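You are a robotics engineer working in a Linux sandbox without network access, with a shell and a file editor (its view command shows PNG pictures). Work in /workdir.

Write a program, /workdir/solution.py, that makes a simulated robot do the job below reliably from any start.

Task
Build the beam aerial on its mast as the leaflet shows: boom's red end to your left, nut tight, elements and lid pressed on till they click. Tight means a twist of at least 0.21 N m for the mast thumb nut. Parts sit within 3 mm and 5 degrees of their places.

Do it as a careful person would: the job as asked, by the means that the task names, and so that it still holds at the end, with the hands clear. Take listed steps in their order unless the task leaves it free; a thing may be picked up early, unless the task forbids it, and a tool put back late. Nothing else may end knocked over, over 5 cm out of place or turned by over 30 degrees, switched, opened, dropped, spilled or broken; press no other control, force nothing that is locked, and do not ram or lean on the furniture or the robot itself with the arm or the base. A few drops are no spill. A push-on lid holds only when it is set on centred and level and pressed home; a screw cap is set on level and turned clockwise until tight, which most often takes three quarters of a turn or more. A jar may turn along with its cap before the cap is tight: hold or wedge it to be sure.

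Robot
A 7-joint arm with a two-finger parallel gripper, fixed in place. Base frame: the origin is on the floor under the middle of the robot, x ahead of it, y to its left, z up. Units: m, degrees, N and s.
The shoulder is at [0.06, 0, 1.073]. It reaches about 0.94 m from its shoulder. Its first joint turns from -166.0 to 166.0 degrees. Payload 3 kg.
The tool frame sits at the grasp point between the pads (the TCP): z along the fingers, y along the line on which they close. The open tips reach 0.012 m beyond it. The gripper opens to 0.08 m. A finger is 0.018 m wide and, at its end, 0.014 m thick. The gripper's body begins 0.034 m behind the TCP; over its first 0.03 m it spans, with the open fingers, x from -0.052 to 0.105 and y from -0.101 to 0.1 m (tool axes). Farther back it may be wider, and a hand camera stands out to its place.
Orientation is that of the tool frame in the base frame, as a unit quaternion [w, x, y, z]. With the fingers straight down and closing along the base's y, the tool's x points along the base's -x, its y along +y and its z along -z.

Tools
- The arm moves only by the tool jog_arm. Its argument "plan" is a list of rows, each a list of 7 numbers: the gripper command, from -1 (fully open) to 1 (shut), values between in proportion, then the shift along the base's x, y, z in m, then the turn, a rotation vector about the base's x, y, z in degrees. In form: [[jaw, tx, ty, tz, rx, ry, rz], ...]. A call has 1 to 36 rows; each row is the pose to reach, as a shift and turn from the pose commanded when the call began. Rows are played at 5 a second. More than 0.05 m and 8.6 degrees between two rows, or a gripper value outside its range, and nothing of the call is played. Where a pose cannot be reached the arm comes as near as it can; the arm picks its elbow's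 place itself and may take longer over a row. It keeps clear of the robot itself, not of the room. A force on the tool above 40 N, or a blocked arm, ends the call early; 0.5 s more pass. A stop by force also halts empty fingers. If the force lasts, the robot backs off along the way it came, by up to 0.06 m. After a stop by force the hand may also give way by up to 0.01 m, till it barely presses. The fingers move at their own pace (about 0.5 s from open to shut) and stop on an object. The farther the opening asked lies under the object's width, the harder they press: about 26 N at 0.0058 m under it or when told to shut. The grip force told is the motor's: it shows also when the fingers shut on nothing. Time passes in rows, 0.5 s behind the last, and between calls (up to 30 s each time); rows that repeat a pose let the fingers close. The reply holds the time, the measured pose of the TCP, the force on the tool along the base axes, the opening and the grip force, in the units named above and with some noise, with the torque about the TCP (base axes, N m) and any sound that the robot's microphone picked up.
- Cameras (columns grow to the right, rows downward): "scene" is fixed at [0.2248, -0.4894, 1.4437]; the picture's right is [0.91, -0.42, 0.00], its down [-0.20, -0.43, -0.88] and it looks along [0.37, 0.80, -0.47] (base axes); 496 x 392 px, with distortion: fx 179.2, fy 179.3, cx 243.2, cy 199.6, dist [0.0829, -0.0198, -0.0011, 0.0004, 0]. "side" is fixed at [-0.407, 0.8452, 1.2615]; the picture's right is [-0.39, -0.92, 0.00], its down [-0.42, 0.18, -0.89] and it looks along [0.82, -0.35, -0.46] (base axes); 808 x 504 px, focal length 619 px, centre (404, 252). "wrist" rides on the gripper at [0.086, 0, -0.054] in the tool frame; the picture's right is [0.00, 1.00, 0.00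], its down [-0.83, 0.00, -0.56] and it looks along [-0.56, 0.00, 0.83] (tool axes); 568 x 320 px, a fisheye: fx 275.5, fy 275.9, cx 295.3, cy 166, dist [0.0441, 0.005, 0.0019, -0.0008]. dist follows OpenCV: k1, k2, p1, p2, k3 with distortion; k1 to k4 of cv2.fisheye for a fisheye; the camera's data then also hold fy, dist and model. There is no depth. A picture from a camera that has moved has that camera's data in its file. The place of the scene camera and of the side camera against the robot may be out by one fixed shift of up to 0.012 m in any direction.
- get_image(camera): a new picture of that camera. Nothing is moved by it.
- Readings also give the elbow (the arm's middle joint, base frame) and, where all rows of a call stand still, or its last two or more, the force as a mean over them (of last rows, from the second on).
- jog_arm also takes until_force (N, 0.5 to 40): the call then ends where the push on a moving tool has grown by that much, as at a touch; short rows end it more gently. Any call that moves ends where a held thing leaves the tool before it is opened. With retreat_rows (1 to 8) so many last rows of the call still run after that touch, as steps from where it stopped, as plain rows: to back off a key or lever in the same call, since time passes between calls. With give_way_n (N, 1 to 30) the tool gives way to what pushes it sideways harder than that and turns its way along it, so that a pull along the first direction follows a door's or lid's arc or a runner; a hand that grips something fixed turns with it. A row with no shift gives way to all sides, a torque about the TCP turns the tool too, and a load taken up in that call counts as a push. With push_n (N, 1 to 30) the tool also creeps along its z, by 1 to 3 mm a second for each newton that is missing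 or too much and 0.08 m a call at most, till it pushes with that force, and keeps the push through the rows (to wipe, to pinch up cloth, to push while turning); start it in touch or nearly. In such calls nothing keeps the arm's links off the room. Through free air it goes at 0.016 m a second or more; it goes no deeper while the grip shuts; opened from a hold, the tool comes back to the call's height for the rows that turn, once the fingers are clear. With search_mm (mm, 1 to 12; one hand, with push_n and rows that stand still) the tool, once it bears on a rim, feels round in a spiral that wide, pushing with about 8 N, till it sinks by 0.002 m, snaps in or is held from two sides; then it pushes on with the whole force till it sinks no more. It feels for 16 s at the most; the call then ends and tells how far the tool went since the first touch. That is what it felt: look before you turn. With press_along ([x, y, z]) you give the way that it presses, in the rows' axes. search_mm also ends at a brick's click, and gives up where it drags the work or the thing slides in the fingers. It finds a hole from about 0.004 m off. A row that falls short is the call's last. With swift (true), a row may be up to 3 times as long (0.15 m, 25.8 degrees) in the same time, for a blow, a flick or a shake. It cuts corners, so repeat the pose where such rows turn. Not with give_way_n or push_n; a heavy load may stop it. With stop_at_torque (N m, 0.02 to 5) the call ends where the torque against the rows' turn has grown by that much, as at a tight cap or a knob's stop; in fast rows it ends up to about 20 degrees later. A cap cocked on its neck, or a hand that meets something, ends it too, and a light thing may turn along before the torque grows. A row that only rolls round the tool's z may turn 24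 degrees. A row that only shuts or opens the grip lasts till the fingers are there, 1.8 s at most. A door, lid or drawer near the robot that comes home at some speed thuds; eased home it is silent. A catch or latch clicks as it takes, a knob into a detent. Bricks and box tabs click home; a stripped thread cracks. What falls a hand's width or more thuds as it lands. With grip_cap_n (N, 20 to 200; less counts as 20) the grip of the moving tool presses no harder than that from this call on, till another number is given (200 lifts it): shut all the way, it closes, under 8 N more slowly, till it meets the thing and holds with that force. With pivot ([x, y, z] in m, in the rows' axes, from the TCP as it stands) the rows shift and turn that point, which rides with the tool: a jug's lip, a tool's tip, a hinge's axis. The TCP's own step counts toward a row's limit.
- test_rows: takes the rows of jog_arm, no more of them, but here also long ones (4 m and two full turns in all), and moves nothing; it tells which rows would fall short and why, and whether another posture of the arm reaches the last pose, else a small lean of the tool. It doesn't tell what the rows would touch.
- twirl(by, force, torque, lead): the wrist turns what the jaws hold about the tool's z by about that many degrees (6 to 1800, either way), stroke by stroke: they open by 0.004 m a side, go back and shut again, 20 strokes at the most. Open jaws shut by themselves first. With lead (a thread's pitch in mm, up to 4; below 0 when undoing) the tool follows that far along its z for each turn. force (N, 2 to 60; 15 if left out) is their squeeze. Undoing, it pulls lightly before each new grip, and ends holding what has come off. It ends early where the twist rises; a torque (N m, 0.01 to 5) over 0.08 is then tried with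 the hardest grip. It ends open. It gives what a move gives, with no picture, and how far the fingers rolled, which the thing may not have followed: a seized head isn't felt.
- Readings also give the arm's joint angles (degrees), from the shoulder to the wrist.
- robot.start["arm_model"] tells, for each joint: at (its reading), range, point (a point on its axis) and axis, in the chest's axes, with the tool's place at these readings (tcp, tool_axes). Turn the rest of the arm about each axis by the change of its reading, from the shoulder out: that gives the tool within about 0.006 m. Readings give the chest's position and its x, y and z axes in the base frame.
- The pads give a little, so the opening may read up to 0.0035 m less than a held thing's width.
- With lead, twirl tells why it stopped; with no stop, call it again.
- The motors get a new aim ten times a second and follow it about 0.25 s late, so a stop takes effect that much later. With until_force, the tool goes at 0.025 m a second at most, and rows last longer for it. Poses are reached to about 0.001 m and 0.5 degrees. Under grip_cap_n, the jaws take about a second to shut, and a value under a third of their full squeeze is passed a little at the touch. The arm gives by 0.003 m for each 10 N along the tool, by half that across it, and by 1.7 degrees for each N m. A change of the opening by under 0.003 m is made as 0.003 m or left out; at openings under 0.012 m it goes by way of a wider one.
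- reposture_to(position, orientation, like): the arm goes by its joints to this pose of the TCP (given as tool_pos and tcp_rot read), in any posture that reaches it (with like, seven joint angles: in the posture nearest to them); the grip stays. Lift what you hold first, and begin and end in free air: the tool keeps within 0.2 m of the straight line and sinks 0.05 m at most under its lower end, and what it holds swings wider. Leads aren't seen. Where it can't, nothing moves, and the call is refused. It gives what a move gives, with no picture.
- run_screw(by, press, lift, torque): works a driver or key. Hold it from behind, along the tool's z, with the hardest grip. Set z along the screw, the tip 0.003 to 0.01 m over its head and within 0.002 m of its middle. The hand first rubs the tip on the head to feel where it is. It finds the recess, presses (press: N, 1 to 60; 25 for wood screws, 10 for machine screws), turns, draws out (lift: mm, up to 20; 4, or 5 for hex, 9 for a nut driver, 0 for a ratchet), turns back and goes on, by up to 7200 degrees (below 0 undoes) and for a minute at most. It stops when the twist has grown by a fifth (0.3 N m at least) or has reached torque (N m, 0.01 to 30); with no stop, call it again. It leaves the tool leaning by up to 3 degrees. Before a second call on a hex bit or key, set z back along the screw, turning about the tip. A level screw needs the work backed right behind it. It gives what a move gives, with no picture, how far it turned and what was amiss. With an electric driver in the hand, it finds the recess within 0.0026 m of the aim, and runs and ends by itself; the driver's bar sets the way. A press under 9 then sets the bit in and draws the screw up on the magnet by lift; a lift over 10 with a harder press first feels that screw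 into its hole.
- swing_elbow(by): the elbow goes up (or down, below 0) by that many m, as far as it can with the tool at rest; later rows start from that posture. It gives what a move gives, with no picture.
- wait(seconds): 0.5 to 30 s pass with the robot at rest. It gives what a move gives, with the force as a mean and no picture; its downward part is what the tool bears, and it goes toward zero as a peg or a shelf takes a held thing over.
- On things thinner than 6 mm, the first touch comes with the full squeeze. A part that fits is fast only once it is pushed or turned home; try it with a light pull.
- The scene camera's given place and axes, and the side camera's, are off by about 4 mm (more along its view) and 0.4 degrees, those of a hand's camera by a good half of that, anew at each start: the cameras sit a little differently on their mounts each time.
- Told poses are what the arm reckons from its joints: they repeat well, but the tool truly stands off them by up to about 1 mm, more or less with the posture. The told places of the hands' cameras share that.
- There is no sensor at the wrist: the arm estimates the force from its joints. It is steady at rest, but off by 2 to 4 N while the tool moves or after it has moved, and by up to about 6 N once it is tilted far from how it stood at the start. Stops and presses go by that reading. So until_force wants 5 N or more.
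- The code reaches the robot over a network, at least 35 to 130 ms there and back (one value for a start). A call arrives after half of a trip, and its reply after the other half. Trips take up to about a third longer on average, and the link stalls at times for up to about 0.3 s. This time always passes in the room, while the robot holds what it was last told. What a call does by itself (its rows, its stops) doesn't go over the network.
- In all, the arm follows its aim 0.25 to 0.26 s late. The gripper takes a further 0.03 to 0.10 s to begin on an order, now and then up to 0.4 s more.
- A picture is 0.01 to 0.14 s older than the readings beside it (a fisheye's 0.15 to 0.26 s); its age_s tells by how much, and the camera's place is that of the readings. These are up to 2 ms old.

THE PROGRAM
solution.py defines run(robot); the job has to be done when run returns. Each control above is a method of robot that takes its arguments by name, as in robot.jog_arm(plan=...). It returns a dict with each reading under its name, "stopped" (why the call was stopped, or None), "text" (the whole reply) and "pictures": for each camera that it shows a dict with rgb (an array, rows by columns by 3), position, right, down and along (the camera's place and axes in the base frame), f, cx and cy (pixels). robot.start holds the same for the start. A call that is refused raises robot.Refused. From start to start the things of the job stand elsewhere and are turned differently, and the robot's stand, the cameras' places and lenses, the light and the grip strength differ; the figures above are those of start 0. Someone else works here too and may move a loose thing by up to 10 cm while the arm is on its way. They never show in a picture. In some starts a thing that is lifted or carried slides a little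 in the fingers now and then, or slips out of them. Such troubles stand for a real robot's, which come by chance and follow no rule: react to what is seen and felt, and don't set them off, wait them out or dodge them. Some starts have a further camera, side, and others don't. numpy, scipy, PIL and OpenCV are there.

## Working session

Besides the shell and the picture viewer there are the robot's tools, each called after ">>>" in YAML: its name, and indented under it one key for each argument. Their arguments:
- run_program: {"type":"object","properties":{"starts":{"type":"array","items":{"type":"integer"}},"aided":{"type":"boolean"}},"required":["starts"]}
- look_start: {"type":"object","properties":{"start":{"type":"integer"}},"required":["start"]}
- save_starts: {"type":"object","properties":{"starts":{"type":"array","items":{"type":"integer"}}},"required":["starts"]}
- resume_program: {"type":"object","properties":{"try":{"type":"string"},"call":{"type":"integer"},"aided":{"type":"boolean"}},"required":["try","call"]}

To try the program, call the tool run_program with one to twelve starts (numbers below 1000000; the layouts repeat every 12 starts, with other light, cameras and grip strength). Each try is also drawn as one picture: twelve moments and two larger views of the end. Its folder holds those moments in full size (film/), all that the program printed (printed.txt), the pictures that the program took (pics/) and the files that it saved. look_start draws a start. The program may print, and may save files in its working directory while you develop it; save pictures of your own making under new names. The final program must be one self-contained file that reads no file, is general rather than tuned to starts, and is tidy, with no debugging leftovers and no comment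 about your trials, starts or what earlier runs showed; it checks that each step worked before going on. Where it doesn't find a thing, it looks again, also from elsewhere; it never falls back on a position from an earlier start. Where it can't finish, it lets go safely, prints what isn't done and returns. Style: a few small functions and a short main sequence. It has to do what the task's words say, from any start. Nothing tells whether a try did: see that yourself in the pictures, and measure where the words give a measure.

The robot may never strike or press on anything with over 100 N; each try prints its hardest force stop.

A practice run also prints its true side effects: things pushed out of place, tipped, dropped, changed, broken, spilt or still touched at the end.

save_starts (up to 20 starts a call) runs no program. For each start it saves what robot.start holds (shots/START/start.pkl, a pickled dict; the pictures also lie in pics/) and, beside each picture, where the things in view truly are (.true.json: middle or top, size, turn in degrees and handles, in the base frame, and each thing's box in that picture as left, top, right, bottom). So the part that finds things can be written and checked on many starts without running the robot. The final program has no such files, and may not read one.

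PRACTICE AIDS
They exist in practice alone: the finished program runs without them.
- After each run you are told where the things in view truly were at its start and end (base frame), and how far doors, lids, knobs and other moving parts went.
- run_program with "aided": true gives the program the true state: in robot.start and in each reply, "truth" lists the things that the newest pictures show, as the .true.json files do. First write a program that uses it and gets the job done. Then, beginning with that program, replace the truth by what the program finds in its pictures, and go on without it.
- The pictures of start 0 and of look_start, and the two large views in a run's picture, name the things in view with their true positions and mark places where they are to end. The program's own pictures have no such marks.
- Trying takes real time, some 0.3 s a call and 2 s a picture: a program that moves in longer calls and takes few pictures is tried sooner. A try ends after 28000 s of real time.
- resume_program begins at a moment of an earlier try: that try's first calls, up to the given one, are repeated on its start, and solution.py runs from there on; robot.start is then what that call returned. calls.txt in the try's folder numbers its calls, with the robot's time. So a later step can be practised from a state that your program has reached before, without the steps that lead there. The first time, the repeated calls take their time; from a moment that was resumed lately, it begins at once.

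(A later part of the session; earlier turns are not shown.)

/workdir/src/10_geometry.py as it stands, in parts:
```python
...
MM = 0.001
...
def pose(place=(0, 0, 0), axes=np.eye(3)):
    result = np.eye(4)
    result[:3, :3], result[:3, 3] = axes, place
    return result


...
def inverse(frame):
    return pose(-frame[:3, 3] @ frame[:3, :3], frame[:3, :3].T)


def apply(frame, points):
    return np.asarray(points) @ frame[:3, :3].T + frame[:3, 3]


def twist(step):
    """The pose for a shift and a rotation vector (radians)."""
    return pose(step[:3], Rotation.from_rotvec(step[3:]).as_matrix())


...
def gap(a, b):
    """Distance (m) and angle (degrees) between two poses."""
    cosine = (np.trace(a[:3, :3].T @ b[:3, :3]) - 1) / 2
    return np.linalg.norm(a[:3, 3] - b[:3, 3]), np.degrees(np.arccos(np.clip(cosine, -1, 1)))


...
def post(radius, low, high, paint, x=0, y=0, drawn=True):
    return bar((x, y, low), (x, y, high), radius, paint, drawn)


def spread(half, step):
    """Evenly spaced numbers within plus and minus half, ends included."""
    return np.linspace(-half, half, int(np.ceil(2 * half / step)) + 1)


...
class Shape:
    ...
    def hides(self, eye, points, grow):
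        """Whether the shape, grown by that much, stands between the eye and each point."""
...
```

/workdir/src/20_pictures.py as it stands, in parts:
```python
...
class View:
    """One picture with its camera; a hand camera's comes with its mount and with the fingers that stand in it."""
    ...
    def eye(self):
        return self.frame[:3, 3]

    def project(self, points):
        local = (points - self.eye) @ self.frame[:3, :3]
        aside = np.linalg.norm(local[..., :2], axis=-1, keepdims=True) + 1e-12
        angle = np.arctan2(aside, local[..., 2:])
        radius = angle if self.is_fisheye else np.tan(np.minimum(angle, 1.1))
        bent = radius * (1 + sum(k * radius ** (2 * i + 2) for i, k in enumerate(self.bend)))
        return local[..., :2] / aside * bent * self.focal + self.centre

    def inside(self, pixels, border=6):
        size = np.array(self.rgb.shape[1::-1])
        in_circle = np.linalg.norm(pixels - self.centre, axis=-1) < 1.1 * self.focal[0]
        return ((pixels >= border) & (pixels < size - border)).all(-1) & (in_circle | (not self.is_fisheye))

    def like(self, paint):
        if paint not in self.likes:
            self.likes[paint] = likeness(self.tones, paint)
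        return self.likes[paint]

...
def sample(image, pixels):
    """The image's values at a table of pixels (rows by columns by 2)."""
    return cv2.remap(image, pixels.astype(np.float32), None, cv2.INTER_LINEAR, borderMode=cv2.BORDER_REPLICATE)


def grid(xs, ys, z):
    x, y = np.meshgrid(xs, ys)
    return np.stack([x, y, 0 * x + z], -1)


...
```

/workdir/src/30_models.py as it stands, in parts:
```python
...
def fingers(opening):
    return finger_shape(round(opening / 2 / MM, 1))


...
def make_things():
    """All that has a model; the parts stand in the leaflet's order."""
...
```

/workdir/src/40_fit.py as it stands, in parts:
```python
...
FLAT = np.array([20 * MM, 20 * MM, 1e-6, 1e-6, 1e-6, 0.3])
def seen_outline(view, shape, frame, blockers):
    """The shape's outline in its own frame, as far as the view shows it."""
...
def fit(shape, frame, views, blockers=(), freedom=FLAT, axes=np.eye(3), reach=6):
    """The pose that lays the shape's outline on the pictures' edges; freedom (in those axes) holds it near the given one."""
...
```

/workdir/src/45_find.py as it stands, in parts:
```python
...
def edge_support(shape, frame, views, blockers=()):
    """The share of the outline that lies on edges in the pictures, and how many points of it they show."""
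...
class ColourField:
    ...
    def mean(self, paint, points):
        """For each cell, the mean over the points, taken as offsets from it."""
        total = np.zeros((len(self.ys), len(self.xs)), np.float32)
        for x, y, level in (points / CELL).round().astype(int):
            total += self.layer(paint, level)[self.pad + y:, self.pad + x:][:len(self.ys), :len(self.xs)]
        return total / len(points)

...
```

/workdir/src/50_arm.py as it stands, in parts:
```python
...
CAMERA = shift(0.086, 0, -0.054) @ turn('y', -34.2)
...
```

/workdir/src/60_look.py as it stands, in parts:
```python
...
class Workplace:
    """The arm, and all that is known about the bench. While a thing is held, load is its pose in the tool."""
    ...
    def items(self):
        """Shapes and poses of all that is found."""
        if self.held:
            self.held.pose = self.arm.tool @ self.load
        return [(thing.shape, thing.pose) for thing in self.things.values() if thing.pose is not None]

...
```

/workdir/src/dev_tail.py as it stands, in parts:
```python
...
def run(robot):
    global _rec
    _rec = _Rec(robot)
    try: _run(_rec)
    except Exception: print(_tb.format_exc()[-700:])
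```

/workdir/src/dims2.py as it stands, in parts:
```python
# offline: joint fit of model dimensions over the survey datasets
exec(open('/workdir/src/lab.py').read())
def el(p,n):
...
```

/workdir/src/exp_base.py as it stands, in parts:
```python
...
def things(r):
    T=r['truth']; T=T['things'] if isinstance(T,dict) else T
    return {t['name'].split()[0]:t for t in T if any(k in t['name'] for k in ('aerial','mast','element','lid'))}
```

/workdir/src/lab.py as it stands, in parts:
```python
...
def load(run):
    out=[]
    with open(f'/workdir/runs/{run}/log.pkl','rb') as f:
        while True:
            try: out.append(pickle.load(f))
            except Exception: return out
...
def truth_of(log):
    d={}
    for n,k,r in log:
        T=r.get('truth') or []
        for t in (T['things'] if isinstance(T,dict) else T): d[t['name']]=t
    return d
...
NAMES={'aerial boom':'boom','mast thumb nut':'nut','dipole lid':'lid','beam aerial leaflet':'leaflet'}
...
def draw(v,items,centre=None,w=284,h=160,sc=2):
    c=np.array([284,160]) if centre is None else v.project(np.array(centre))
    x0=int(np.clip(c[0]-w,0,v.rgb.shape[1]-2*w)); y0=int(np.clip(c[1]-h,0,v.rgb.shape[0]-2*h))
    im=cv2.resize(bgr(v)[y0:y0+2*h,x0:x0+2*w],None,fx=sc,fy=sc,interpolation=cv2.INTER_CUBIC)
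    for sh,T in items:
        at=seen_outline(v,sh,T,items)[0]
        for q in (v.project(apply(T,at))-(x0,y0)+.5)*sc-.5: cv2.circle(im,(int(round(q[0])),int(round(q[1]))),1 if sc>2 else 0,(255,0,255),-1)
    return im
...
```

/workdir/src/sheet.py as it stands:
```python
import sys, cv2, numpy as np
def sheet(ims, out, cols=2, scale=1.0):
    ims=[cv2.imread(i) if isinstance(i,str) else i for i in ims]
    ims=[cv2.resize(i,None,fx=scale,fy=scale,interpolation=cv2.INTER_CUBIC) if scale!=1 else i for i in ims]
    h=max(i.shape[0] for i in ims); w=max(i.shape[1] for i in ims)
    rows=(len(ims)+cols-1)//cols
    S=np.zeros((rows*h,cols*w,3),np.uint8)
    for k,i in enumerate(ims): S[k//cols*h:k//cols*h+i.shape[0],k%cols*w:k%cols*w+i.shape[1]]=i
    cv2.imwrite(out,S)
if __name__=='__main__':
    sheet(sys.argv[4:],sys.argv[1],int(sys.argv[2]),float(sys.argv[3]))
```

View /tmp/v.png

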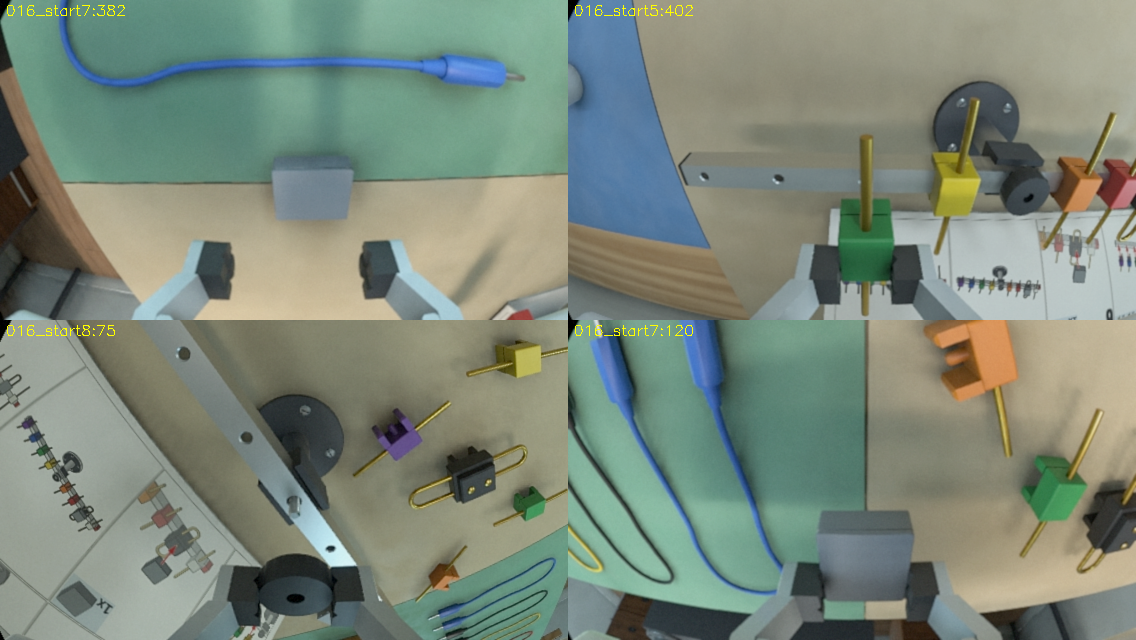

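```bash
cd /workdir && export OMP_NUM_THREADS=1 OPENBLAS_NUM_THREADS=1; mkdir -p v/cases; cat > src/replay.py <<'E'
# replays a logged run through the current code and stores every sighting as a test case
exec(open('/workdir/src/lab.py').read())
def restore(p): return False
class Replay:
    class Refused(Exception): pass
    def __init__(s,L): s.L=L; s.start=L[0][2]; s.n=0
    def __getattr__(s,name):
        def call(**k):
            s.n+=1; assert s.L[s.n][0]==name,(s.n,name,s.L[s.n][0]); return s.L[s.n][2]
        return call
for run_ in sys.argv[1:]:
    L=load(run_); R=Replay(L); cases=[]; old=Workplace.sighting; P=None
    def sighting(self,thing,view,freedom=FLAT,axes=np.eye(3)):
        res=old(self,thing,view,freedom,axes); T=truth_of(L[:R.n+1])
        key=[k for k in T if NAMES.get(k,k.split()[0] if 'element' in k else None)==thing.name]
        cases.append(dict(run=run_,n=R.n,name=thing.name,held=self.held and self.held.name,freedom=freedom,axes=axes,res=res,mount=self.mount,cast=self.cast,tool=self.arm.tool,width=self.arm.reply['width'],
            poses={k:t.pose for k,t in self.things.items()},loose={k:t.is_loose for k,t in self.things.items()},truth=T[key[0]] if key else None,caller=sys._getframe(1).f_code.co_name))
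        return res
    Workplace.sighting=sighting
    try: run(R)
    except Exception as e: print('stop',repr(e))
    Workplace.sighting=old
    pickle.dump(cases,open(f'/workdir/v/cases/{run_}.pkl','wb')); print(run_,R.n,len(L),len(cases),flush=True)
E
time (python3 src/replay.py 016_start{0,3,7} > /tmp/o1 & python3 src/replay.py 016_start{5,8,4} > /tmp/o2; wait); grep -v looking /tmp/o1 /tmp/o2
```

```text
/tmp/o1:The aerial is built.
/tmp/o1:016_start0 494 495 175
/tmp/o1:The aerial is built.
/tmp/o1:016_start3 574 575 218
/tmp/o1:The aerial is built.
/tmp/o1:016_start7 430 431 177
/tmp/o2:The aerial is built.
/tmp/o2:016_start5 520 521 203
/tmp/o2:Not mounted: lid
/tmp/o2:016_start8 646 647 183
/tmp/o2:Not mounted: lid
/tmp/o2:016_start4 504 505 140
real	3m54.111s
user	7m8.532s
sys	0m0.698s
```

```bash
cd /workdir && export OMP_NUM_THREADS=1 OPENBLAS_NUM_THREADS=1; cat > /tmp/ts.py <<'E'
exec(open('/workdir/src/lab.py').read())
class Fake:
    def __init__(s,r): s.start=r
def colour_share(shape, frame, view, blockers):
    at, along, out, owner, crease = seen_outline(view, shape, frame, blockers)
    paints = np.array([str(s.paint) for s in shape.solids])[owner]
    px = view.project(apply(frame, at - 1.2*MM*out))
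    v = [sample(view.like(p), px[None, paints == p])[0] for p in set(paints) - {'None','brass'}]
    return np.concatenate(v).mean() if v else 0
def hyps(self,thing,view,freedom,axes):
    items=self.items(); out=[]
    a,b=(axes[:,0],axes[:,2]) if thing is self.held else (axes[:,0],axes[:,1])
    for i,j in itertools.product((0,-1,1),repeat=2):
        start=pose(7*MM*(i*a+j*b))@thing.pose
        f=fit(thing.shape,start,[view],items,np.array([5*MM,.5*MM,5*MM,.01,.15,.01]) if thing is self.held else freedom,axes,7 if i or j else 3)
        out.append((*edge_support(thing.shape,f,[view],items),colour_share(thing.shape,f,view,items),f))
    return out
rng=np.random.default_rng(0); res=[]
for run_ in sys.argv[2:]:
    L=load(run_); C=pickle.load(open(f'/workdir/v/cases/{run_}.pkl','rb')); P=Workplace(Fake(L[0][2]))
    for c in C:
        if c['caller']!='refit' or not c['loose'][c['name']] or c['truth'] is None: continue
        held=c['held']==c['name']
        if held and c['freedom'][2]<1e-5: continue
        if c['name'] not in ('lid','nut','black','white','boom') and rng.random()<.6 and c['res'][0]>.55: continue
        th=P.things[c['name']]; P.arm.tool=c['tool']; P.held=P.things[c['held']] if c['held'] else None
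        view=View(L[c['n']][2]['pictures']['wrist'],c['mount'],c['cast'],[(fingers(c['width']),c['tool'])])
        for mode in ('same','near','near','far'):
            for k,p in c['poses'].items(): P.things[k].pose=p
            ref=c['res'][2]; tc=np.array(c['truth']['centre']); mid=apply(ref,th.shape.middle)
            ok=np.linalg.norm((mid-tc)[:3 if held else 2])<2.6*MM
            if mode!='same':
                if not ok or mode=='far' and held: continue
                r=rng.uniform(3,10)*MM if mode=='near' else rng.uniform(25,50)*MM; an=rng.uniform(0,6.3); ro=np.radians(rng.uniform(-8,8))*(.3 if th.name=='boom' else 1); A=c['axes']
                st=np.r_[A@(r*np.cos(an),0,r*np.sin(an)),A[:,1]*ro] if held else np.r_[r*np.cos(an),r*np.sin(an),0,0,0,ro]
                th.pose=pose(mid)@twist(st)@pose(-mid)@ref
            if P.held: P.load=inverse(P.arm.tool)@P.held.pose
            prior=th.pose; H=hyps(P,th,view,c['freedom'],c['axes']); m=lambda f:apply(f,th.shape.middle)
            res.append(dict(run=run_,n=c['n'],name=c['name'],held=held,mode=mode,ok=ok,H=np.array([(s,n,col,np.linalg.norm(m(f)-m(prior))*1e3,np.linalg.norm(m(f)-(mid if ok else tc))*1e3,gap(f,ref)[1],gap(f,prior)[1]) for s,n,col,f in H])))
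pickle.dump(res,open(sys.argv[1],'wb'))
E
time (python3 /tmp/ts.py /tmp/r1.pkl 016_start{0,3,7} & python3 /tmp/ts.py /tmp/r2.pkl 016_start{5,8,4}; wait)
cat > /tmp/ev.py <<'E'
import pickle, numpy as np
R=pickle.load(open('/tmp/r1.pkl','rb'))+pickle.load(open('/tmp/r2.pkl','rb'))
for pen,cw in ((0,0),(.005,0),(.01,0),(.02,0),(.005,.3),(.01,.3),(.01,.6)):
    line=f'pen {pen} cw {cw}: '
    for held in (False,True):
        for mode in ('same','near'):
            X=[r for r in R if r['held']==held and r['mode']==mode]; bad=[]
            for r in X:
                H=r['H']; b=H[np.argmax(H[:,0]-pen*H[:,3]+cw*H[:,2])]
                if b[4]>2.6: bad.append(r['name'][:3])
            line+=f" {'hand' if held else 'table'} {mode} {len(bad)}/{len(X)} {dict(zip(*map(np.ndarray.tolist,np.unique(bad,return_counts=True))))}"
    print(line)
for name in ('lid','nut','black','white','boom','other'):
    for held,mode in ((False,'same'),(True,'same'),(False,'far')):
        X=[r['H'][np.argmax(r['H'][:,0]-.01*r['H'][:,3])] for r in R if r['held']==held and r['mode']==mode and (r['name']==name or name=='other' and r['name'] not in ('lid','nut','black','white','boom'))]
        if X: X=np.array(X); print(name,held,mode,len(X),'share',np.percentile(X[:,0],[0,10,50,90,100]).round(2),'col',np.percentile(X[:,2],[0,10,50,90,100]).round(2))
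E
python3 /tmp/ev.py
```

```text
pen 0 cw 0:  table same 6/116 {'ora': 4, 'whi': 2} table near 23/220 {'bla': 2, 'boo': 1, 'lid': 1, 'ora': 5, 'pur': 1, 'red': 3, 'whi': 9, 'yel': 1} hand same 30/127 {'blu': 1, 'boo': 1, 'gre': 2, 'lid': 1, 'nut': 11, 'ora': 2, 'red': 3, 'whi': 7, 'yel': 2} hand near 36/234 {'bla': 3, 'nut': 26, 'ora': 1, 'red': 2, 'whi': 3, 'yel': 1}
pen 0.005 cw 0:  table same 4/116 {'ora': 4} table near 22/220 {'bla': 1, 'boo': 1, 'gre': 1, 'lid': 1, 'ora': 5, 'pur': 1, 'red': 3, 'whi': 8, 'yel': 1} hand same 26/127 {'blu': 1, 'boo': 1, 'gre': 2, 'nut': 9, 'ora': 2, 'red': 2, 'whi': 7, 'yel': 2} hand near 36/234 {'bla': 3, 'nut': 26, 'ora': 1, 'red': 2, 'whi': 3, 'yel': 1}
pen 0.01 cw 0:  table same 2/116 {'ora': 2} table near 23/220 {'bla': 2, 'boo': 1, 'gre': 1, 'lid': 1, 'ora': 5, 'pur': 1, 'red': 3, 'whi': 8, 'yel': 1} hand same 17/127 {'boo': 1, 'gre': 1, 'nut': 6, 'ora': 1, 'red': 2, 'whi': 5, 'yel': 1} hand near 37/234 {'bla': 3, 'nut': 26, 'ora': 1, 'red': 3, 'whi': 3, 'yel': 1}
pen 0.02 cw 0:  table same 2/116 {'ora': 2} table near 26/220 {'bla': 2, 'boo': 3, 'gre': 1, 'ora': 4, 'pur': 1, 'red': 3, 'whi': 11, 'yel': 1} hand same 11/127 {'boo': 1, 'gre': 1, 'nut': 2, 'ora': 1, 'red': 1, 'whi': 4, 'yel': 1} hand near 46/234 {'bla': 3, 'boo': 5, 'gre': 2, 'nut': 25, 'ora': 2, 'pur': 1, 'red': 4, 'whi': 3, 'yel': 1}
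pen 0.005 cw 0.3:  table same 5/116 {'ora': 3, 'whi': 2} table near 20/220 {'bla': 1, 'boo': 1, 'lid': 1, 'ora': 3, 'pur': 1, 'red': 3, 'whi': 9, 'yel': 1} hand same 29/127 {'blu': 1, 'boo': 1, 'gre': 2, 'nut': 11, 'ora': 2, 'red': 3, 'whi': 7, 'yel': 2} hand near 37/234 {'bla': 3, 'nut': 27, 'red': 3, 'whi': 3, 'yel': 1}
pen 0.01 cw 0.3:  table same 3/116 {'ora': 2, 'whi': 1} table near 21/220 {'bla': 1, 'boo': 1, 'lid': 1, 'ora': 3, 'pur': 1, 'red': 3, 'whi': 10, 'yel': 1} hand same 21/127 {'boo': 1, 'gre': 1, 'nut': 9, 'ora': 2, 'red': 2, 'whi': 5, 'yel': 1} hand near 38/234 {'bla': 3, 'nut': 27, 'ora': 1, 'red': 3, 'whi': 3, 'yel': 1}
pen 0.01 cw 0.6:  table same 4/116 {'ora': 2, 'whi': 2} table near 21/220 {'bla': 1, 'boo': 1, 'lid': 1, 'ora': 3, 'pur': 1, 'red': 3, 'whi': 10, 'yel': 1} hand same 24/127 {'boo': 1, 'gre': 1, 'nut': 11, 'ora': 2, 'red': 3, 'whi': 5, 'yel': 1} hand near 39/234 {'bla': 3, 'nut': 27, 'ora': 1, 'red': 3, 'whi': 4, 'yel': 1}
lid False same 14 share [0.4  0.43 0.64 0.8  0.88] col [0.18 0.23 0.57 0.89 0.96]
lid True same 12 share [0.62 0.73 0.77 0.9  0.94] col [0.08 0.09 0.28 0.61 0.66]
lid False far 12 share [0.   0.01 0.11 0.23 0.32] col [0.   0.   0.   0.06 0.2 ]
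nut False same 15 share [0.56 0.56 0.59 0.63 0.71] col [0.52 0.57 0.72 0.79 0.82]
nut True same 17 share [0.43 0.47 0.54 0.63 0.64] col [0.26 0.32 0.47 0.59 0.78]
nut False far 15 share [0.   0.   0.06 0.15 0.19] col [0.   0.01 0.03 0.1  0.15]
black False same 6 share [0.66 0.7  0.75 0.76 0.77] col [0.72 0.73 0.75 0.81 0.82]
black True same 12 share [0.48 0.49 0.61 0.66 0.66] col [0.63 0.71 0.81 0.84 0.86]
black False far 6 share [0.   0.04 0.12 0.15 0.16] col [0.02 0.06 0.17 0.27 0.32]
white False same 24 share [0.34 0.47 0.7  0.79 0.83] col [0.32 0.42 0.64 0.87 0.93]
white True same 21 share [0.56 0.63 0.7  0.78 0.82] col [0.25 0.44 0.58 0.96 0.99]
white False far 24 share [0.   0.   0.09 0.23 0.27] col [0.   0.01 0.02 0.15 0.2 ]
boom False same 6 share [0.64 0.77 0.92 0.93 0.93] col [0.22 0.28 0.46 0.6  0.64]
boom True same 12 share [0.82 0.83 0.86 0.89 0.9 ] col [0.01 0.04 0.25 0.34 0.34]
boom False far 6 share [0.06 0.12 0.34 0.62 0.78] col [0.01 0.02 0.03 0.12 0.19]
other False same 51 share [0.43 0.62 0.74 0.8  0.83] col [0.41 0.6  0.8  0.95 0.98]
other True same 53 share [0.49 0.64 0.73 0.78 0.86] col [0.42 0.58 0.85 0.94 0.98]
other False far 47 share [0.   0.   0.16 0.3  0.38] col [0.   0.   0.01 0.12 0.37]
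real	1m11.691s
user	2m20.115s
sys	0m0.506s
```

```bash
cd /workdir && cat > /tmp/ev2.py <<'E'
import pickle, numpy as np
np.set_printoptions(suppress=True,precision=2,linewidth=200)
R=pickle.load(open('/tmp/r1.pkl','rb'))+pickle.load(open('/tmp/r2.pkl','rb'))
same={(r['run'],r['n']):r['H'][0,0] for r in R if r['mode']=='same'}
for r in R:
    if not r['held'] and r['mode']!='far':
        H=r['H']; b=H[np.argmax(H[:,0]-.01*H[:,3])]
        if b[4]>2.6: print(r['run'],r['n'],r['name'],r['mode'],r['ok'],b,'ref share %.2f'%same[r['run'],r['n']],'closest',H[np.argmin(H[:,4])][[0,4,5]])
E
python3 /tmp/ev2.py
```

```text
016_start0 213 orange near True [  0.29 203.4    0.61   7.66   4.17   6.55   0.49] ref share 0.69 closest [0.29 4.17 6.55]
016_start0 264 orange near True [  0.56 174.2    0.37   7.07   4.78   0.04   5.73] ref share 0.82 closest [0.54 0.15 1.96]
016_start0 267 orange same False [  0.78 195.4    0.63   1.17   2.91   0.     0.66] ref share 0.78 closest [0.78 2.91 0.  ]
016_start0 282 orange same False [  0.43 196.4    0.8    5.81   3.66   0.95   3.96] ref share 0.32 closest [0.43 3.66 0.95]
016_start3 109 white near True [  0.24 215.6    0.62   0.68   2.62   5.29   1.83] ref share 0.64 closest [0.22 2.37 4.47]
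016_start3 124 white near True [  0.33 216.6    0.27   8.58   4.11   2.05   2.72] ref share 0.70 closest [0.3  2.03 2.58]
016_start3 186 green near True [  0.26 134.4    0.4    0.24   7.11   4.78   1.34] ref share 0.71 closest [0.28 1.45 3.08]
016_start3 369 yellow near True [  0.5  177.4    0.37   1.33   4.54   0.47   0.08] ref share 0.83 closest [0.37 3.44 0.87]
016_start7 150 black near True [  0.37 263.4    0.53   5.32   4.     2.98   4.8 ] ref share 0.75 closest [0.38 2.07 2.95]
016_start7 208 orange near True [  0.38 201.4    0.4   10.52   4.68   1.09   0.12] ref share 0.67 closest [0.35 3.14 0.71]
016_start5 42 white near True [  0.45 223.4    0.36   8.54   5.71   0.05   0.62] ref share 0.71 closest [0.37 3.78 0.21]
016_start5 82 lid near True [ 0.39 91.6   0.74 11.84  8.83  0.03  4.63] ref share 0.69 closest [0.26 2.33 6.81]
016_start5 100 boom near True [  0.84 240.4    0.64   5.99   4.71   0.     2.05] ref share 0.93 closest [0.25 3.3  1.72]
016_start5 147 white near True [  0.56 211.6    0.71   4.11   3.86   0.01   1.82] ref share 0.70 closest [0.32 1.49 2.01]
016_start8 134 white near True [  0.34 213.4    0.61   0.87   4.43   1.81   0.15] ref share 0.64 closest [0.3  3.66 0.02]
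016_start8 134 white near True [  0.26 213.4    0.7    0.76   4.36   5.     1.48] ref share 0.64 closest [0.25 1.25 4.11]
016_start8 192 black near True [  0.28 270.2    0.54   7.26   3.76   0.2    0.29] ref share 0.76 closest [0.28 3.76 0.2 ]
016_start8 340 orange near True [  0.41 192.4    0.73   6.26   2.73   3.03   1.78] ref share 0.74 closest [0.38 2.46 3.28]
016_start8 361 orange near True [  0.49 170.4    0.58   6.97   9.21   0.19   3.86] ref share 0.75 closest [0.38 1.46 2.36]
016_start4 42 white near True [  0.37 208.4    0.48   0.65   2.82   0.34   2.31] ref share 0.69 closest [0.37 2.82 0.34]
016_start4 167 white near True [  0.46 188.8    0.4    5.01   9.69   0.1    2.21] ref share 0.74 closest [0.32 1.66 2.31]
016_start4 207 red near True [  0.33 198.4    0.33   1.55   4.16   2.87   0.21] ref share 0.62 closest [0.31 3.83 0.23]
016_start4 207 red near True [  0.31 199.4    0.5    5.15   3.83   0.23   0.75] ref share 0.62 closest [0.32 3.15 0.36]
016_start4 222 red near True [  0.42 198.4    0.34   6.99   4.75   0.84   0.71] ref share 0.67 closest [0.32 3.08 1.41]
016_start4 380 purple near True [  0.39 157.8    0.52   9.75   6.34   1.22   4.46] ref share 0.75 closest [0.14 2.07 6.28]
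```

```bash
cd /workdir && export OMP_NUM_THREADS=1 OPENBLAS_NUM_THREADS=1; cat > /tmp/scan.py <<'E'
def scan(shape, frame, view, blockers, axes):
    """The two poses within a finger's width, shifted along the first two axes and turned about the third, that meet most edges."""
    at, along, *_ = seen_outline(view, shape, frame, blockers)
    if not len(at):
        return []
    points, middle = apply(frame, at), apply(frame, shape.middle)
    tangent = view.project(apply(frame, at + 1e-4 * along)) - view.project(points)
    angles = np.arange(8) * np.pi / 8
    nearest = np.round(np.arctan2(tangent[:, 1], tangent[:, 0]) / angles[1]).astype(int) % 8
    dx, dy = (cv2.Sobel(view.rgb, -1, *order) / 4 / (view.rgb.mean(2, keepdims=True) + 40) for order in ((1, 0), (0, 1)))
    edges = [cv2.GaussianBlur(np.clip(4 * np.linalg.norm(dy * np.cos(a) - dx * np.sin(a), axis=2) - 0.2, 0, 1).astype(np.float32), (0, 0), 1.2) for a in angles]
    shifts = grid(*[spread(12 * MM, 1.5 * MM)] * 2, 0).reshape(-1, 3) @ axes.T
    found = []
    for angle in spread(min(0.2, 12 * MM / shape.radius), 2 * MM / shape.radius):
        turned = pose(middle) @ twist(np.r_[0, 0, 0, angle * axes[:, 2]]) @ pose(-middle)
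        pixels = view.project(apply(turned, points) + shifts[:, None])
        scores = sum(sample(edges[i], pixels[:, nearest == i]).sum(1) for i in set(nearest))
        found.append((scores.max(), pose(shifts[scores.argmax()]) @ turned @ frame))
    return [start for _, start in sorted(found, key=lambda start: -start[0])[:2]]
E
python3 - <<'E'
s=open('/tmp/ts.py').read()
a=s.index('def hyps'); b=s.index('rng=np')
s=s[:a]+'''exec(open('/tmp/scan.py').read())
def hyps(self,thing,view,freedom,axes):
    items=self.items(); out=[]; held=thing is self.held
    A=axes[:,(2,0,1)] if held else axes
    for i,start in enumerate([thing.pose,*scan(thing.shape,thing.pose,view,items,A)]):
        f=fit(thing.shape,start,[view],items,freedom,axes,4)
        out.append((*edge_support(thing.shape,f,[view],items),colour_share(thing.shape,f,view,items),f))
    return out
'''+s[b:]
open('/tmp/ts.py','w').write(s)
s=open('/tmp/ev.py').read()
s=s.replace("for pen,cw in ((0,0),(.005,0),(.01,0),(.02,0),(.005,.3),(.01,.3),(.01,.6)):","for pen,cw in ((0,0),(.04,0),(.08,0),(.12,0),(.08,.3)):").replace("H[:,0]-pen*H[:,3]+cw*H[:,2]","H[:,0]-pen*(np.arange(len(H))>0)+cw*H[:,2]").replace("r['H'][:,0]-.01*r['H'][:,3]","r['H'][:,0]-.08*(np.arange(len(r['H']))>0)")
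open('/tmp/ev.py','w').write(s)
s=open('/tmp/ev2.py').read().replace("H[:,0]-.01*H[:,3]","H[:,0]-.08*(np.arange(len(H))>0)").replace("not r['held'] and r['mode']!='far'","r['mode']!='far' and r['name']!='nut'").replace("r['mode'],r['ok']","r['held'],r['mode'],r['ok']")
open('/tmp/ev2.py','w').write(s)
E
time (python3 /tmp/ts.py /tmp/r1.pkl 016_start{0,3,7} & python3 /tmp/ts.py /tmp/r2.pkl 016_start{5,8,4}; wait); python3 /tmp/ev.py; python3 /tmp/ev2.py
```

```text
pen 0 cw 0:  table same 2/116 {'ora': 2} table near 0/220 {} hand same 20/127 {'boo': 1, 'gre': 1, 'nut': 11, 'ora': 1, 'whi': 5, 'yel': 1} hand near 38/234 {'nut': 26, 'ora': 6, 'red': 3, 'whi': 2, 'yel': 1}
pen 0.04 cw 0:  table same 2/116 {'ora': 2} table near 0/220 {} hand same 16/127 {'boo': 1, 'nut': 9, 'ora': 1, 'whi': 4, 'yel': 1} hand near 40/234 {'gre': 1, 'nut': 26, 'ora': 6, 'red': 3, 'whi': 3, 'yel': 1}
pen 0.08 cw 0:  table same 2/116 {'ora': 2} table near 1/220 {'boo': 1} hand same 12/127 {'boo': 1, 'nut': 7, 'ora': 1, 'whi': 3} hand near 40/234 {'gre': 1, 'nut': 26, 'ora': 6, 'red': 3, 'whi': 3, 'yel': 1}
pen 0.12 cw 0:  table same 2/116 {'ora': 2} table near 5/220 {'boo': 4, 'lid': 1} hand same 11/127 {'boo': 1, 'nut': 6, 'ora': 1, 'whi': 3} hand near 47/234 {'bla': 1, 'boo': 1, 'gre': 1, 'nut': 26, 'ora': 6, 'pur': 1, 'red': 4, 'whi': 5, 'yel': 2}
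pen 0.08 cw 0.3:  table same 2/116 {'ora': 2} table near 1/220 {'boo': 1} hand same 14/127 {'boo': 1, 'nut': 10, 'ora': 1, 'whi': 2} hand near 42/234 {'gre': 1, 'nut': 27, 'ora': 6, 'red': 3, 'whi': 4, 'yel': 1}
lid False same 14 share [0.4  0.43 0.65 0.8  0.88] col [0.18 0.23 0.57 0.89 0.96]
lid True same 12 share [0.69 0.7  0.78 0.9  0.94] col [0.08 0.09 0.29 0.61 0.66]
lid False far 12 share [0.   0.01 0.11 0.22 0.24] col [0.   0.   0.   0.14 0.17]
nut False same 15 share [0.56 0.57 0.59 0.62 0.72] col [0.52 0.57 0.72 0.79 0.82]
nut True same 17 share [0.45 0.47 0.55 0.62 0.68] col [0.3  0.34 0.49 0.67 0.86]
nut False far 15 share [0.   0.   0.07 0.16 0.18] col [0.   0.   0.03 0.21 0.37]
black False same 6 share [0.66 0.7  0.76 0.77 0.77] col [0.72 0.73 0.75 0.81 0.82]
black True same 12 share [0.47 0.5  0.61 0.65 0.66] col [0.63 0.7  0.82 0.84 0.86]
black False far 6 share [0.05 0.05 0.15 0.2  0.21] col [0.02 0.02 0.14 0.26 0.3 ]
white False same 24 share [0.59 0.62 0.71 0.79 0.83] col [0.32 0.42 0.64 0.87 0.94]
white True same 21 share [0.47 0.6  0.68 0.77 0.81] col [0.2  0.41 0.61 0.96 1.  ]
white False far 24 share [0.   0.02 0.14 0.24 0.36] col [0.   0.   0.02 0.21 0.34]
boom False same 6 share [0.64 0.77 0.92 0.93 0.93] col [0.22 0.28 0.46 0.6  0.64]
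boom True same 12 share [0.81 0.83 0.86 0.88 0.89] col [0.01 0.04 0.26 0.34 0.34]
boom False far 6 share [0.14 0.16 0.36 0.8  0.83] col [0.01 0.02 0.04 0.37 0.55]
other False same 51 share [0.62 0.67 0.75 0.81 0.85] col [0.4  0.6  0.8  0.95 0.98]
other True same 53 share [0.56 0.63 0.7  0.78 0.8 ] col [0.43 0.62 0.84 0.94 0.98]
other False far 47 share [0.   0.03 0.19 0.31 0.37] col [0.   0.   0.02 0.32 0.54]
016_start0 84 boom False near True [  0.85 281.6    0.22   1.18   4.24   0.     1.38] ref share 0.92 closest [0.92 0.   0.  ]
016_start0 141 white True near True [  0.66 147.4    0.54   1.43   3.45   7.24   1.01] ref share 0.66 closest [0.67 1.55 1.21]
016_start0 144 white True near True [  0.74 138.2    0.52  11.98   3.41   5.45   1.71] ref share 0.73 closest [0.74 3.41 5.45]
016_start0 267 orange False same False [  0.78 195.4    0.63   1.17   2.9    0.01   0.65] ref share 0.78 closest [0.78 2.89 0.  ]
016_start0 373 orange False same False [  0.77 204.4    0.68   1.85   2.83   0.03   0.63] ref share 0.77 closest [0.77 2.8  0.01]
016_start0 428 green True near True [  0.73 133.4    0.85   0.87   2.86   1.28   0.62] ref share 0.76 closest [0.75 0.09 1.53]
016_start3 118 white True same True [  0.47 122.2    0.2    9.61   9.59   4.75   3.31] ref share 0.29 closest [0.29 0.89 2.43]
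016_start3 157 white True near True [  0.67 141.4    0.54   8.87   2.71   2.49   5.07] ref share 0.64 closest [0.63 1.22 3.66]
016_start7 197 red True near True [  0.61 147.4    0.87   0.13   3.11   1.54   1.12] ref share 0.61 closest [0.64 2.72 0.27]
016_start7 236 orange True same False [  0.65 148.     0.87   0.5    4.32   0.04   1.14] ref share 0.65 closest [0.58 1.34 2.16]
016_start7 293 yellow True near True [  0.69 143.     0.67   1.6    4.08   0.21   3.16] ref share 0.64 closest [0.68 2.24 0.55]
016_start5 112 boom True same False [  0.86 118.     0.34   0.43   2.66   0.02   0.12] ref share 0.86 closest [0.86 2.66 0.02]
016_start5 344 orange True near True [  0.79 126.     0.81   4.59   2.66   1.75   3.13] ref share 0.66 closest [0.75 2.45 2.57]
016_start5 344 orange True near True [  0.67 135.4    0.91  12.32   3.71  11.93   4.12] ref share 0.66 closest [ 0.65  2.14 12.73]
016_start8 144 white True same True [  0.54 172.6    0.37   5.96   6.     2.96   4.54] ref share 0.44 closest [0.44 2.38 1.54]
016_start8 223 red True near True [  0.67 127.4    0.93   9.79   2.89   2.1    1.08] ref share 0.56 closest [0.67 2.89 2.1 ]
016_start8 223 red True near True [  0.66 128.4    0.92   8.37   3.05   3.13   4.9 ] ref share 0.56 closest [0.66 3.03 1.56]
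016_start8 334 orange True near True [  0.64 103.4    0.7    4.79   3.31   2.16   1.35] ref share 0.61 closest [0.64 3.31 2.16]
016_start8 334 orange True near True [  0.69 102.4    0.72   8.71   2.6    2.45   1.99] ref share 0.61 closest [0.69 2.6  2.45]
016_start4 158 white True same False [  0.64 159.6    0.96   0.79   3.46   0.47   2.42] ref share 0.64 closest [0.52 1.99 1.46]
016_start4 273 orange True near True [  0.55 100.     0.61   7.79   2.81   1.66   1.64] ref share 0.63 closest [0.55 2.81 1.66]
016_start4 273 orange True near True [  0.54 100.     0.62   8.39   2.6    1.48   3.87] ref share 0.63 closest [0.54 2.6  1.48]
real	1m0.415s
user	1m52.941s
sys	0m5.022s
```

```bash
cd /workdir && export OMP_NUM_THREADS=1 OPENBLAS_NUM_THREADS=1; cat > /tmp/vc.py <<'E'
exec(open('/workdir/src/lab.py').read())
T=make_things(); ims=[]; logs={}
for a in sys.argv[1:]:
    run,n,name=a.split(':'); L=logs.setdefault(run,None) or load(run); logs={run:L}
    c=[c for c in pickle.load(open(f'/workdir/v/cases/{run}.pkl','rb')) if c['n']==int(n) and c['name']==name][0]
    v=View(L[c['n']][2]['pictures']['wrist'],c['mount'],c['cast'],[(fingers(c['width']),c['tool'])]); f=c['res'][2]
    im=draw(v,[(T[name].shape,f)],apply(f,T[name].shape.middle),70,60,3); cv2.putText(im,a,(5,15),0,.5,(0,255,255)); ims.append(im)
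    print(a,'err in tool',((apply(f,T[name].shape.middle)-c['truth']['centre'])@c['tool'][:3,:3]*1e3).round(1),c['truth']['tilt'])
while len(ims)%3: ims.append(0*ims[0])
cv2.imwrite('/tmp/v.png',np.vstack([np.hstack(ims[i:i+3]) for i in range(0,len(ims),3)]))
E
python3 - <<'E'
import pickle
for r in (0,3,7):
    print([(c['n']) for c in pickle.load(open(f'/workdir/v/cases/016_start{r}.pkl','rb')) if c['name']=='nut' and c['held']=='nut'])
E
python3 /tmp/vc.py 016_start3:118:white 016_start8:144:white 016_start8:75:nut 016_start3:92:nut 016_start3:95:nut 016_start7:236:orange
```

```text
[109, 113, 116]
[32, 36, 88, 92, 95]
[32, 36, 89, 93, 96]
016_start3:118:white err in tool [-0.2  1.1 -0.4] 89
016_start8:144:white err in tool [ 0.1  0.7 -0.4] 90
016_start8:75:nut err in tool [-1.7 -0.   1.1] 0
016_start3:92:nut err in tool [-1.4  0.2  0.2] 0
016_start3:95:nut err in tool [-1.1  0.6  0.4] 0
016_start7:236:orange err in tool [-3.1  0.8  3. ] 2
```

View /tmp/v.png

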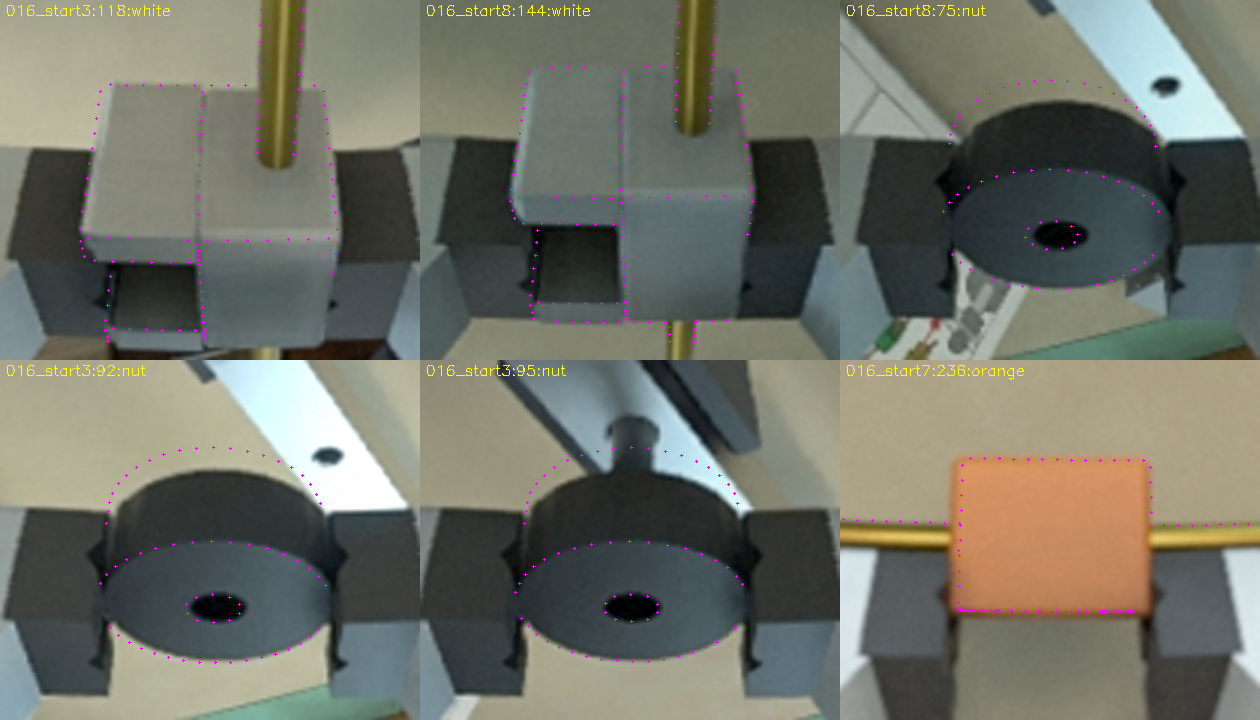

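```bash
cd /workdir && export OMP_NUM_THREADS=1 OPENBLAS_NUM_THREADS=1; cat > /tmp/nv.py <<'E'
exec(open('/workdir/src/lab.py').read())
T=make_things(); best=[]
for run in ('016_start0','016_start3','016_start7','016_start8'):
    L=load(run); seen=set()
    for c in pickle.load(open(f'/workdir/v/cases/{run}.pkl','rb')):
        if c['n'] in seen or c['held']=='nut': continue
        seen.add(c['n']); f=c['poses']['nut']; cam=c['tool']@CAMERA; d=f[:3,3]-cam[:3,3]; r=np.linalg.norm(d); el=np.degrees(np.arcsin(-d[2]/r))
        if r<.2 and el<48:
            v=View(L[c['n']][2]['pictures']['wrist'],c['mount'],c['cast'],[])
            if v.inside(v.project(f[:3,3]),45) and not fingers(c['width']).hides(apply(inverse(c['tool']),v.eye),apply(inverse(c['tool']),f[None,:3,3]),.008)[0]:
                im=draw(v,[(T['nut'].shape,f)],apply(f,T['nut'].shape.middle),40,36,4); cv2.putText(im,f"{run[4:]}:{c['n']} {el:.0f}",(5,15),0,.5,(0,255,255)); best.append((el+r*100,(255*(im/255)**.7).astype(np.uint8)))
ims=[b[1] for b in sorted(best,key=lambda b:b[0])[:8]]
while len(ims)%4: ims.append(0*ims[0])
cv2.imwrite('/tmp/v.png',np.vstack([np.hstack(ims[i:i+4]) for i in range(0,len(ims),4)]))
E
python3 /tmp/nv.py
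```

```text
(no output)
```

View /tmp/v.png

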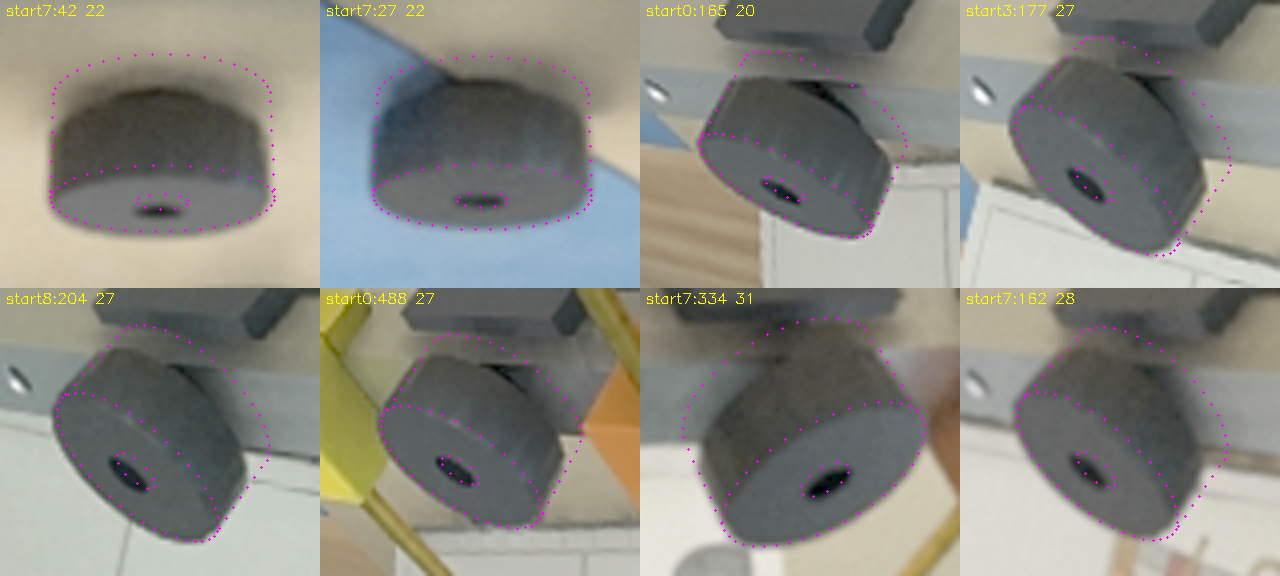

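```bash
cd /workdir && export OMP_NUM_THREADS=1 OPENBLAS_NUM_THREADS=1; cat > /tmp/nd.py <<'E'
exec(open('/workdir/src/lab.py').read())
from scipy.optimize import minimize
T=make_things(); V=[]
for run in ('016_start0','016_start3','016_start7','016_start8'):
    L=load(run); seen=set()
    for c in pickle.load(open(f'/workdir/v/cases/{run}.pkl','rb')):
        if c['n'] in seen or c['held']=='nut': continue
        seen.add(c['n']); f=c['poses']['nut']; cam=c['tool']@CAMERA; d=f[:3,3]-cam[:3,3]; r=np.linalg.norm(d); el=np.degrees(np.arcsin(-d[2]/r))
        if r<.16 and el<50:
            v=View(L[c['n']][2]['pictures']['wrist'],c['mount'],c['cast'],[(fingers(c['width']),c['tool'])])
            if v.inside(v.project(f[:3,3]),35): V.append((v,f,[(T[k].shape,p) for k,p in c['poses'].items() if k!='nut' and gap(p,f)[0]<.1],c['loose']['nut'])); del v.tones
print(len(V),sum(v[3] for v in V))
def score(r,z0,z1,rc,h):
    sh=Shape([post(r,z0,z1,'black'),post(rc,0,z0,'black'),post(h,-.01,z1+.01,None)]); s=[]
    for v,f,b,lo in V[::2]:
        g=fit(sh,f,[v],b,reach=3); s.append(edge_support(sh,g,[v],b)[0])
    return np.mean(s)
p=[13.6,4,13.6,8,3.]
for rep in range(2):
  for i,vals in ((1,(3,3.5,4,4.5,5)),(0,(13.2,13.5,13.8,14.1)),(2,(13.2,13.6,14,14.4)),(3,(6,7,8,9,10)),(4,(2.4,2.7,3,3.3))):
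    sc=[score(*[x if j==i else q for j,q in enumerate(p)]) for x in vals]; p[i]=vals[int(np.argmax(sc))]; print(i,vals,np.round(sc,3))
print(p)
E
python3 /tmp/nd.py
```

```text
34 4
1 (3, 3.5, 4, 4.5, 5) [0.66  0.707 0.703 0.661 0.587]
0 (13.2, 13.5, 13.8, 14.1) [0.589 0.692 0.685 0.555]
2 (13.2, 13.6, 14, 14.4) [0.623 0.692 0.673 0.605]
3 (6, 7, 8, 9, 10) [0.688 0.69  0.692 0.669 0.641]
4 (2.4, 2.7, 3, 3.3) [0.65  0.667 0.692 0.713]
1 (3, 3.5, 4, 4.5, 5) [0.687 0.713 0.692 0.632 0.553]
0 (13.2, 13.5, 13.8, 14.1) [0.607 0.713 0.71  0.574]
2 (13.2, 13.6, 14, 14.4) [0.639 0.713 0.692 0.621]
3 (6, 7, 8, 9, 10) [0.709 0.711 0.713 0.698 0.661]
4 (2.4, 2.7, 3, 3.3) [0.65  0.667 0.692 0.713]
[13.5, 3.5, 13.6, 8, 3.3]
```

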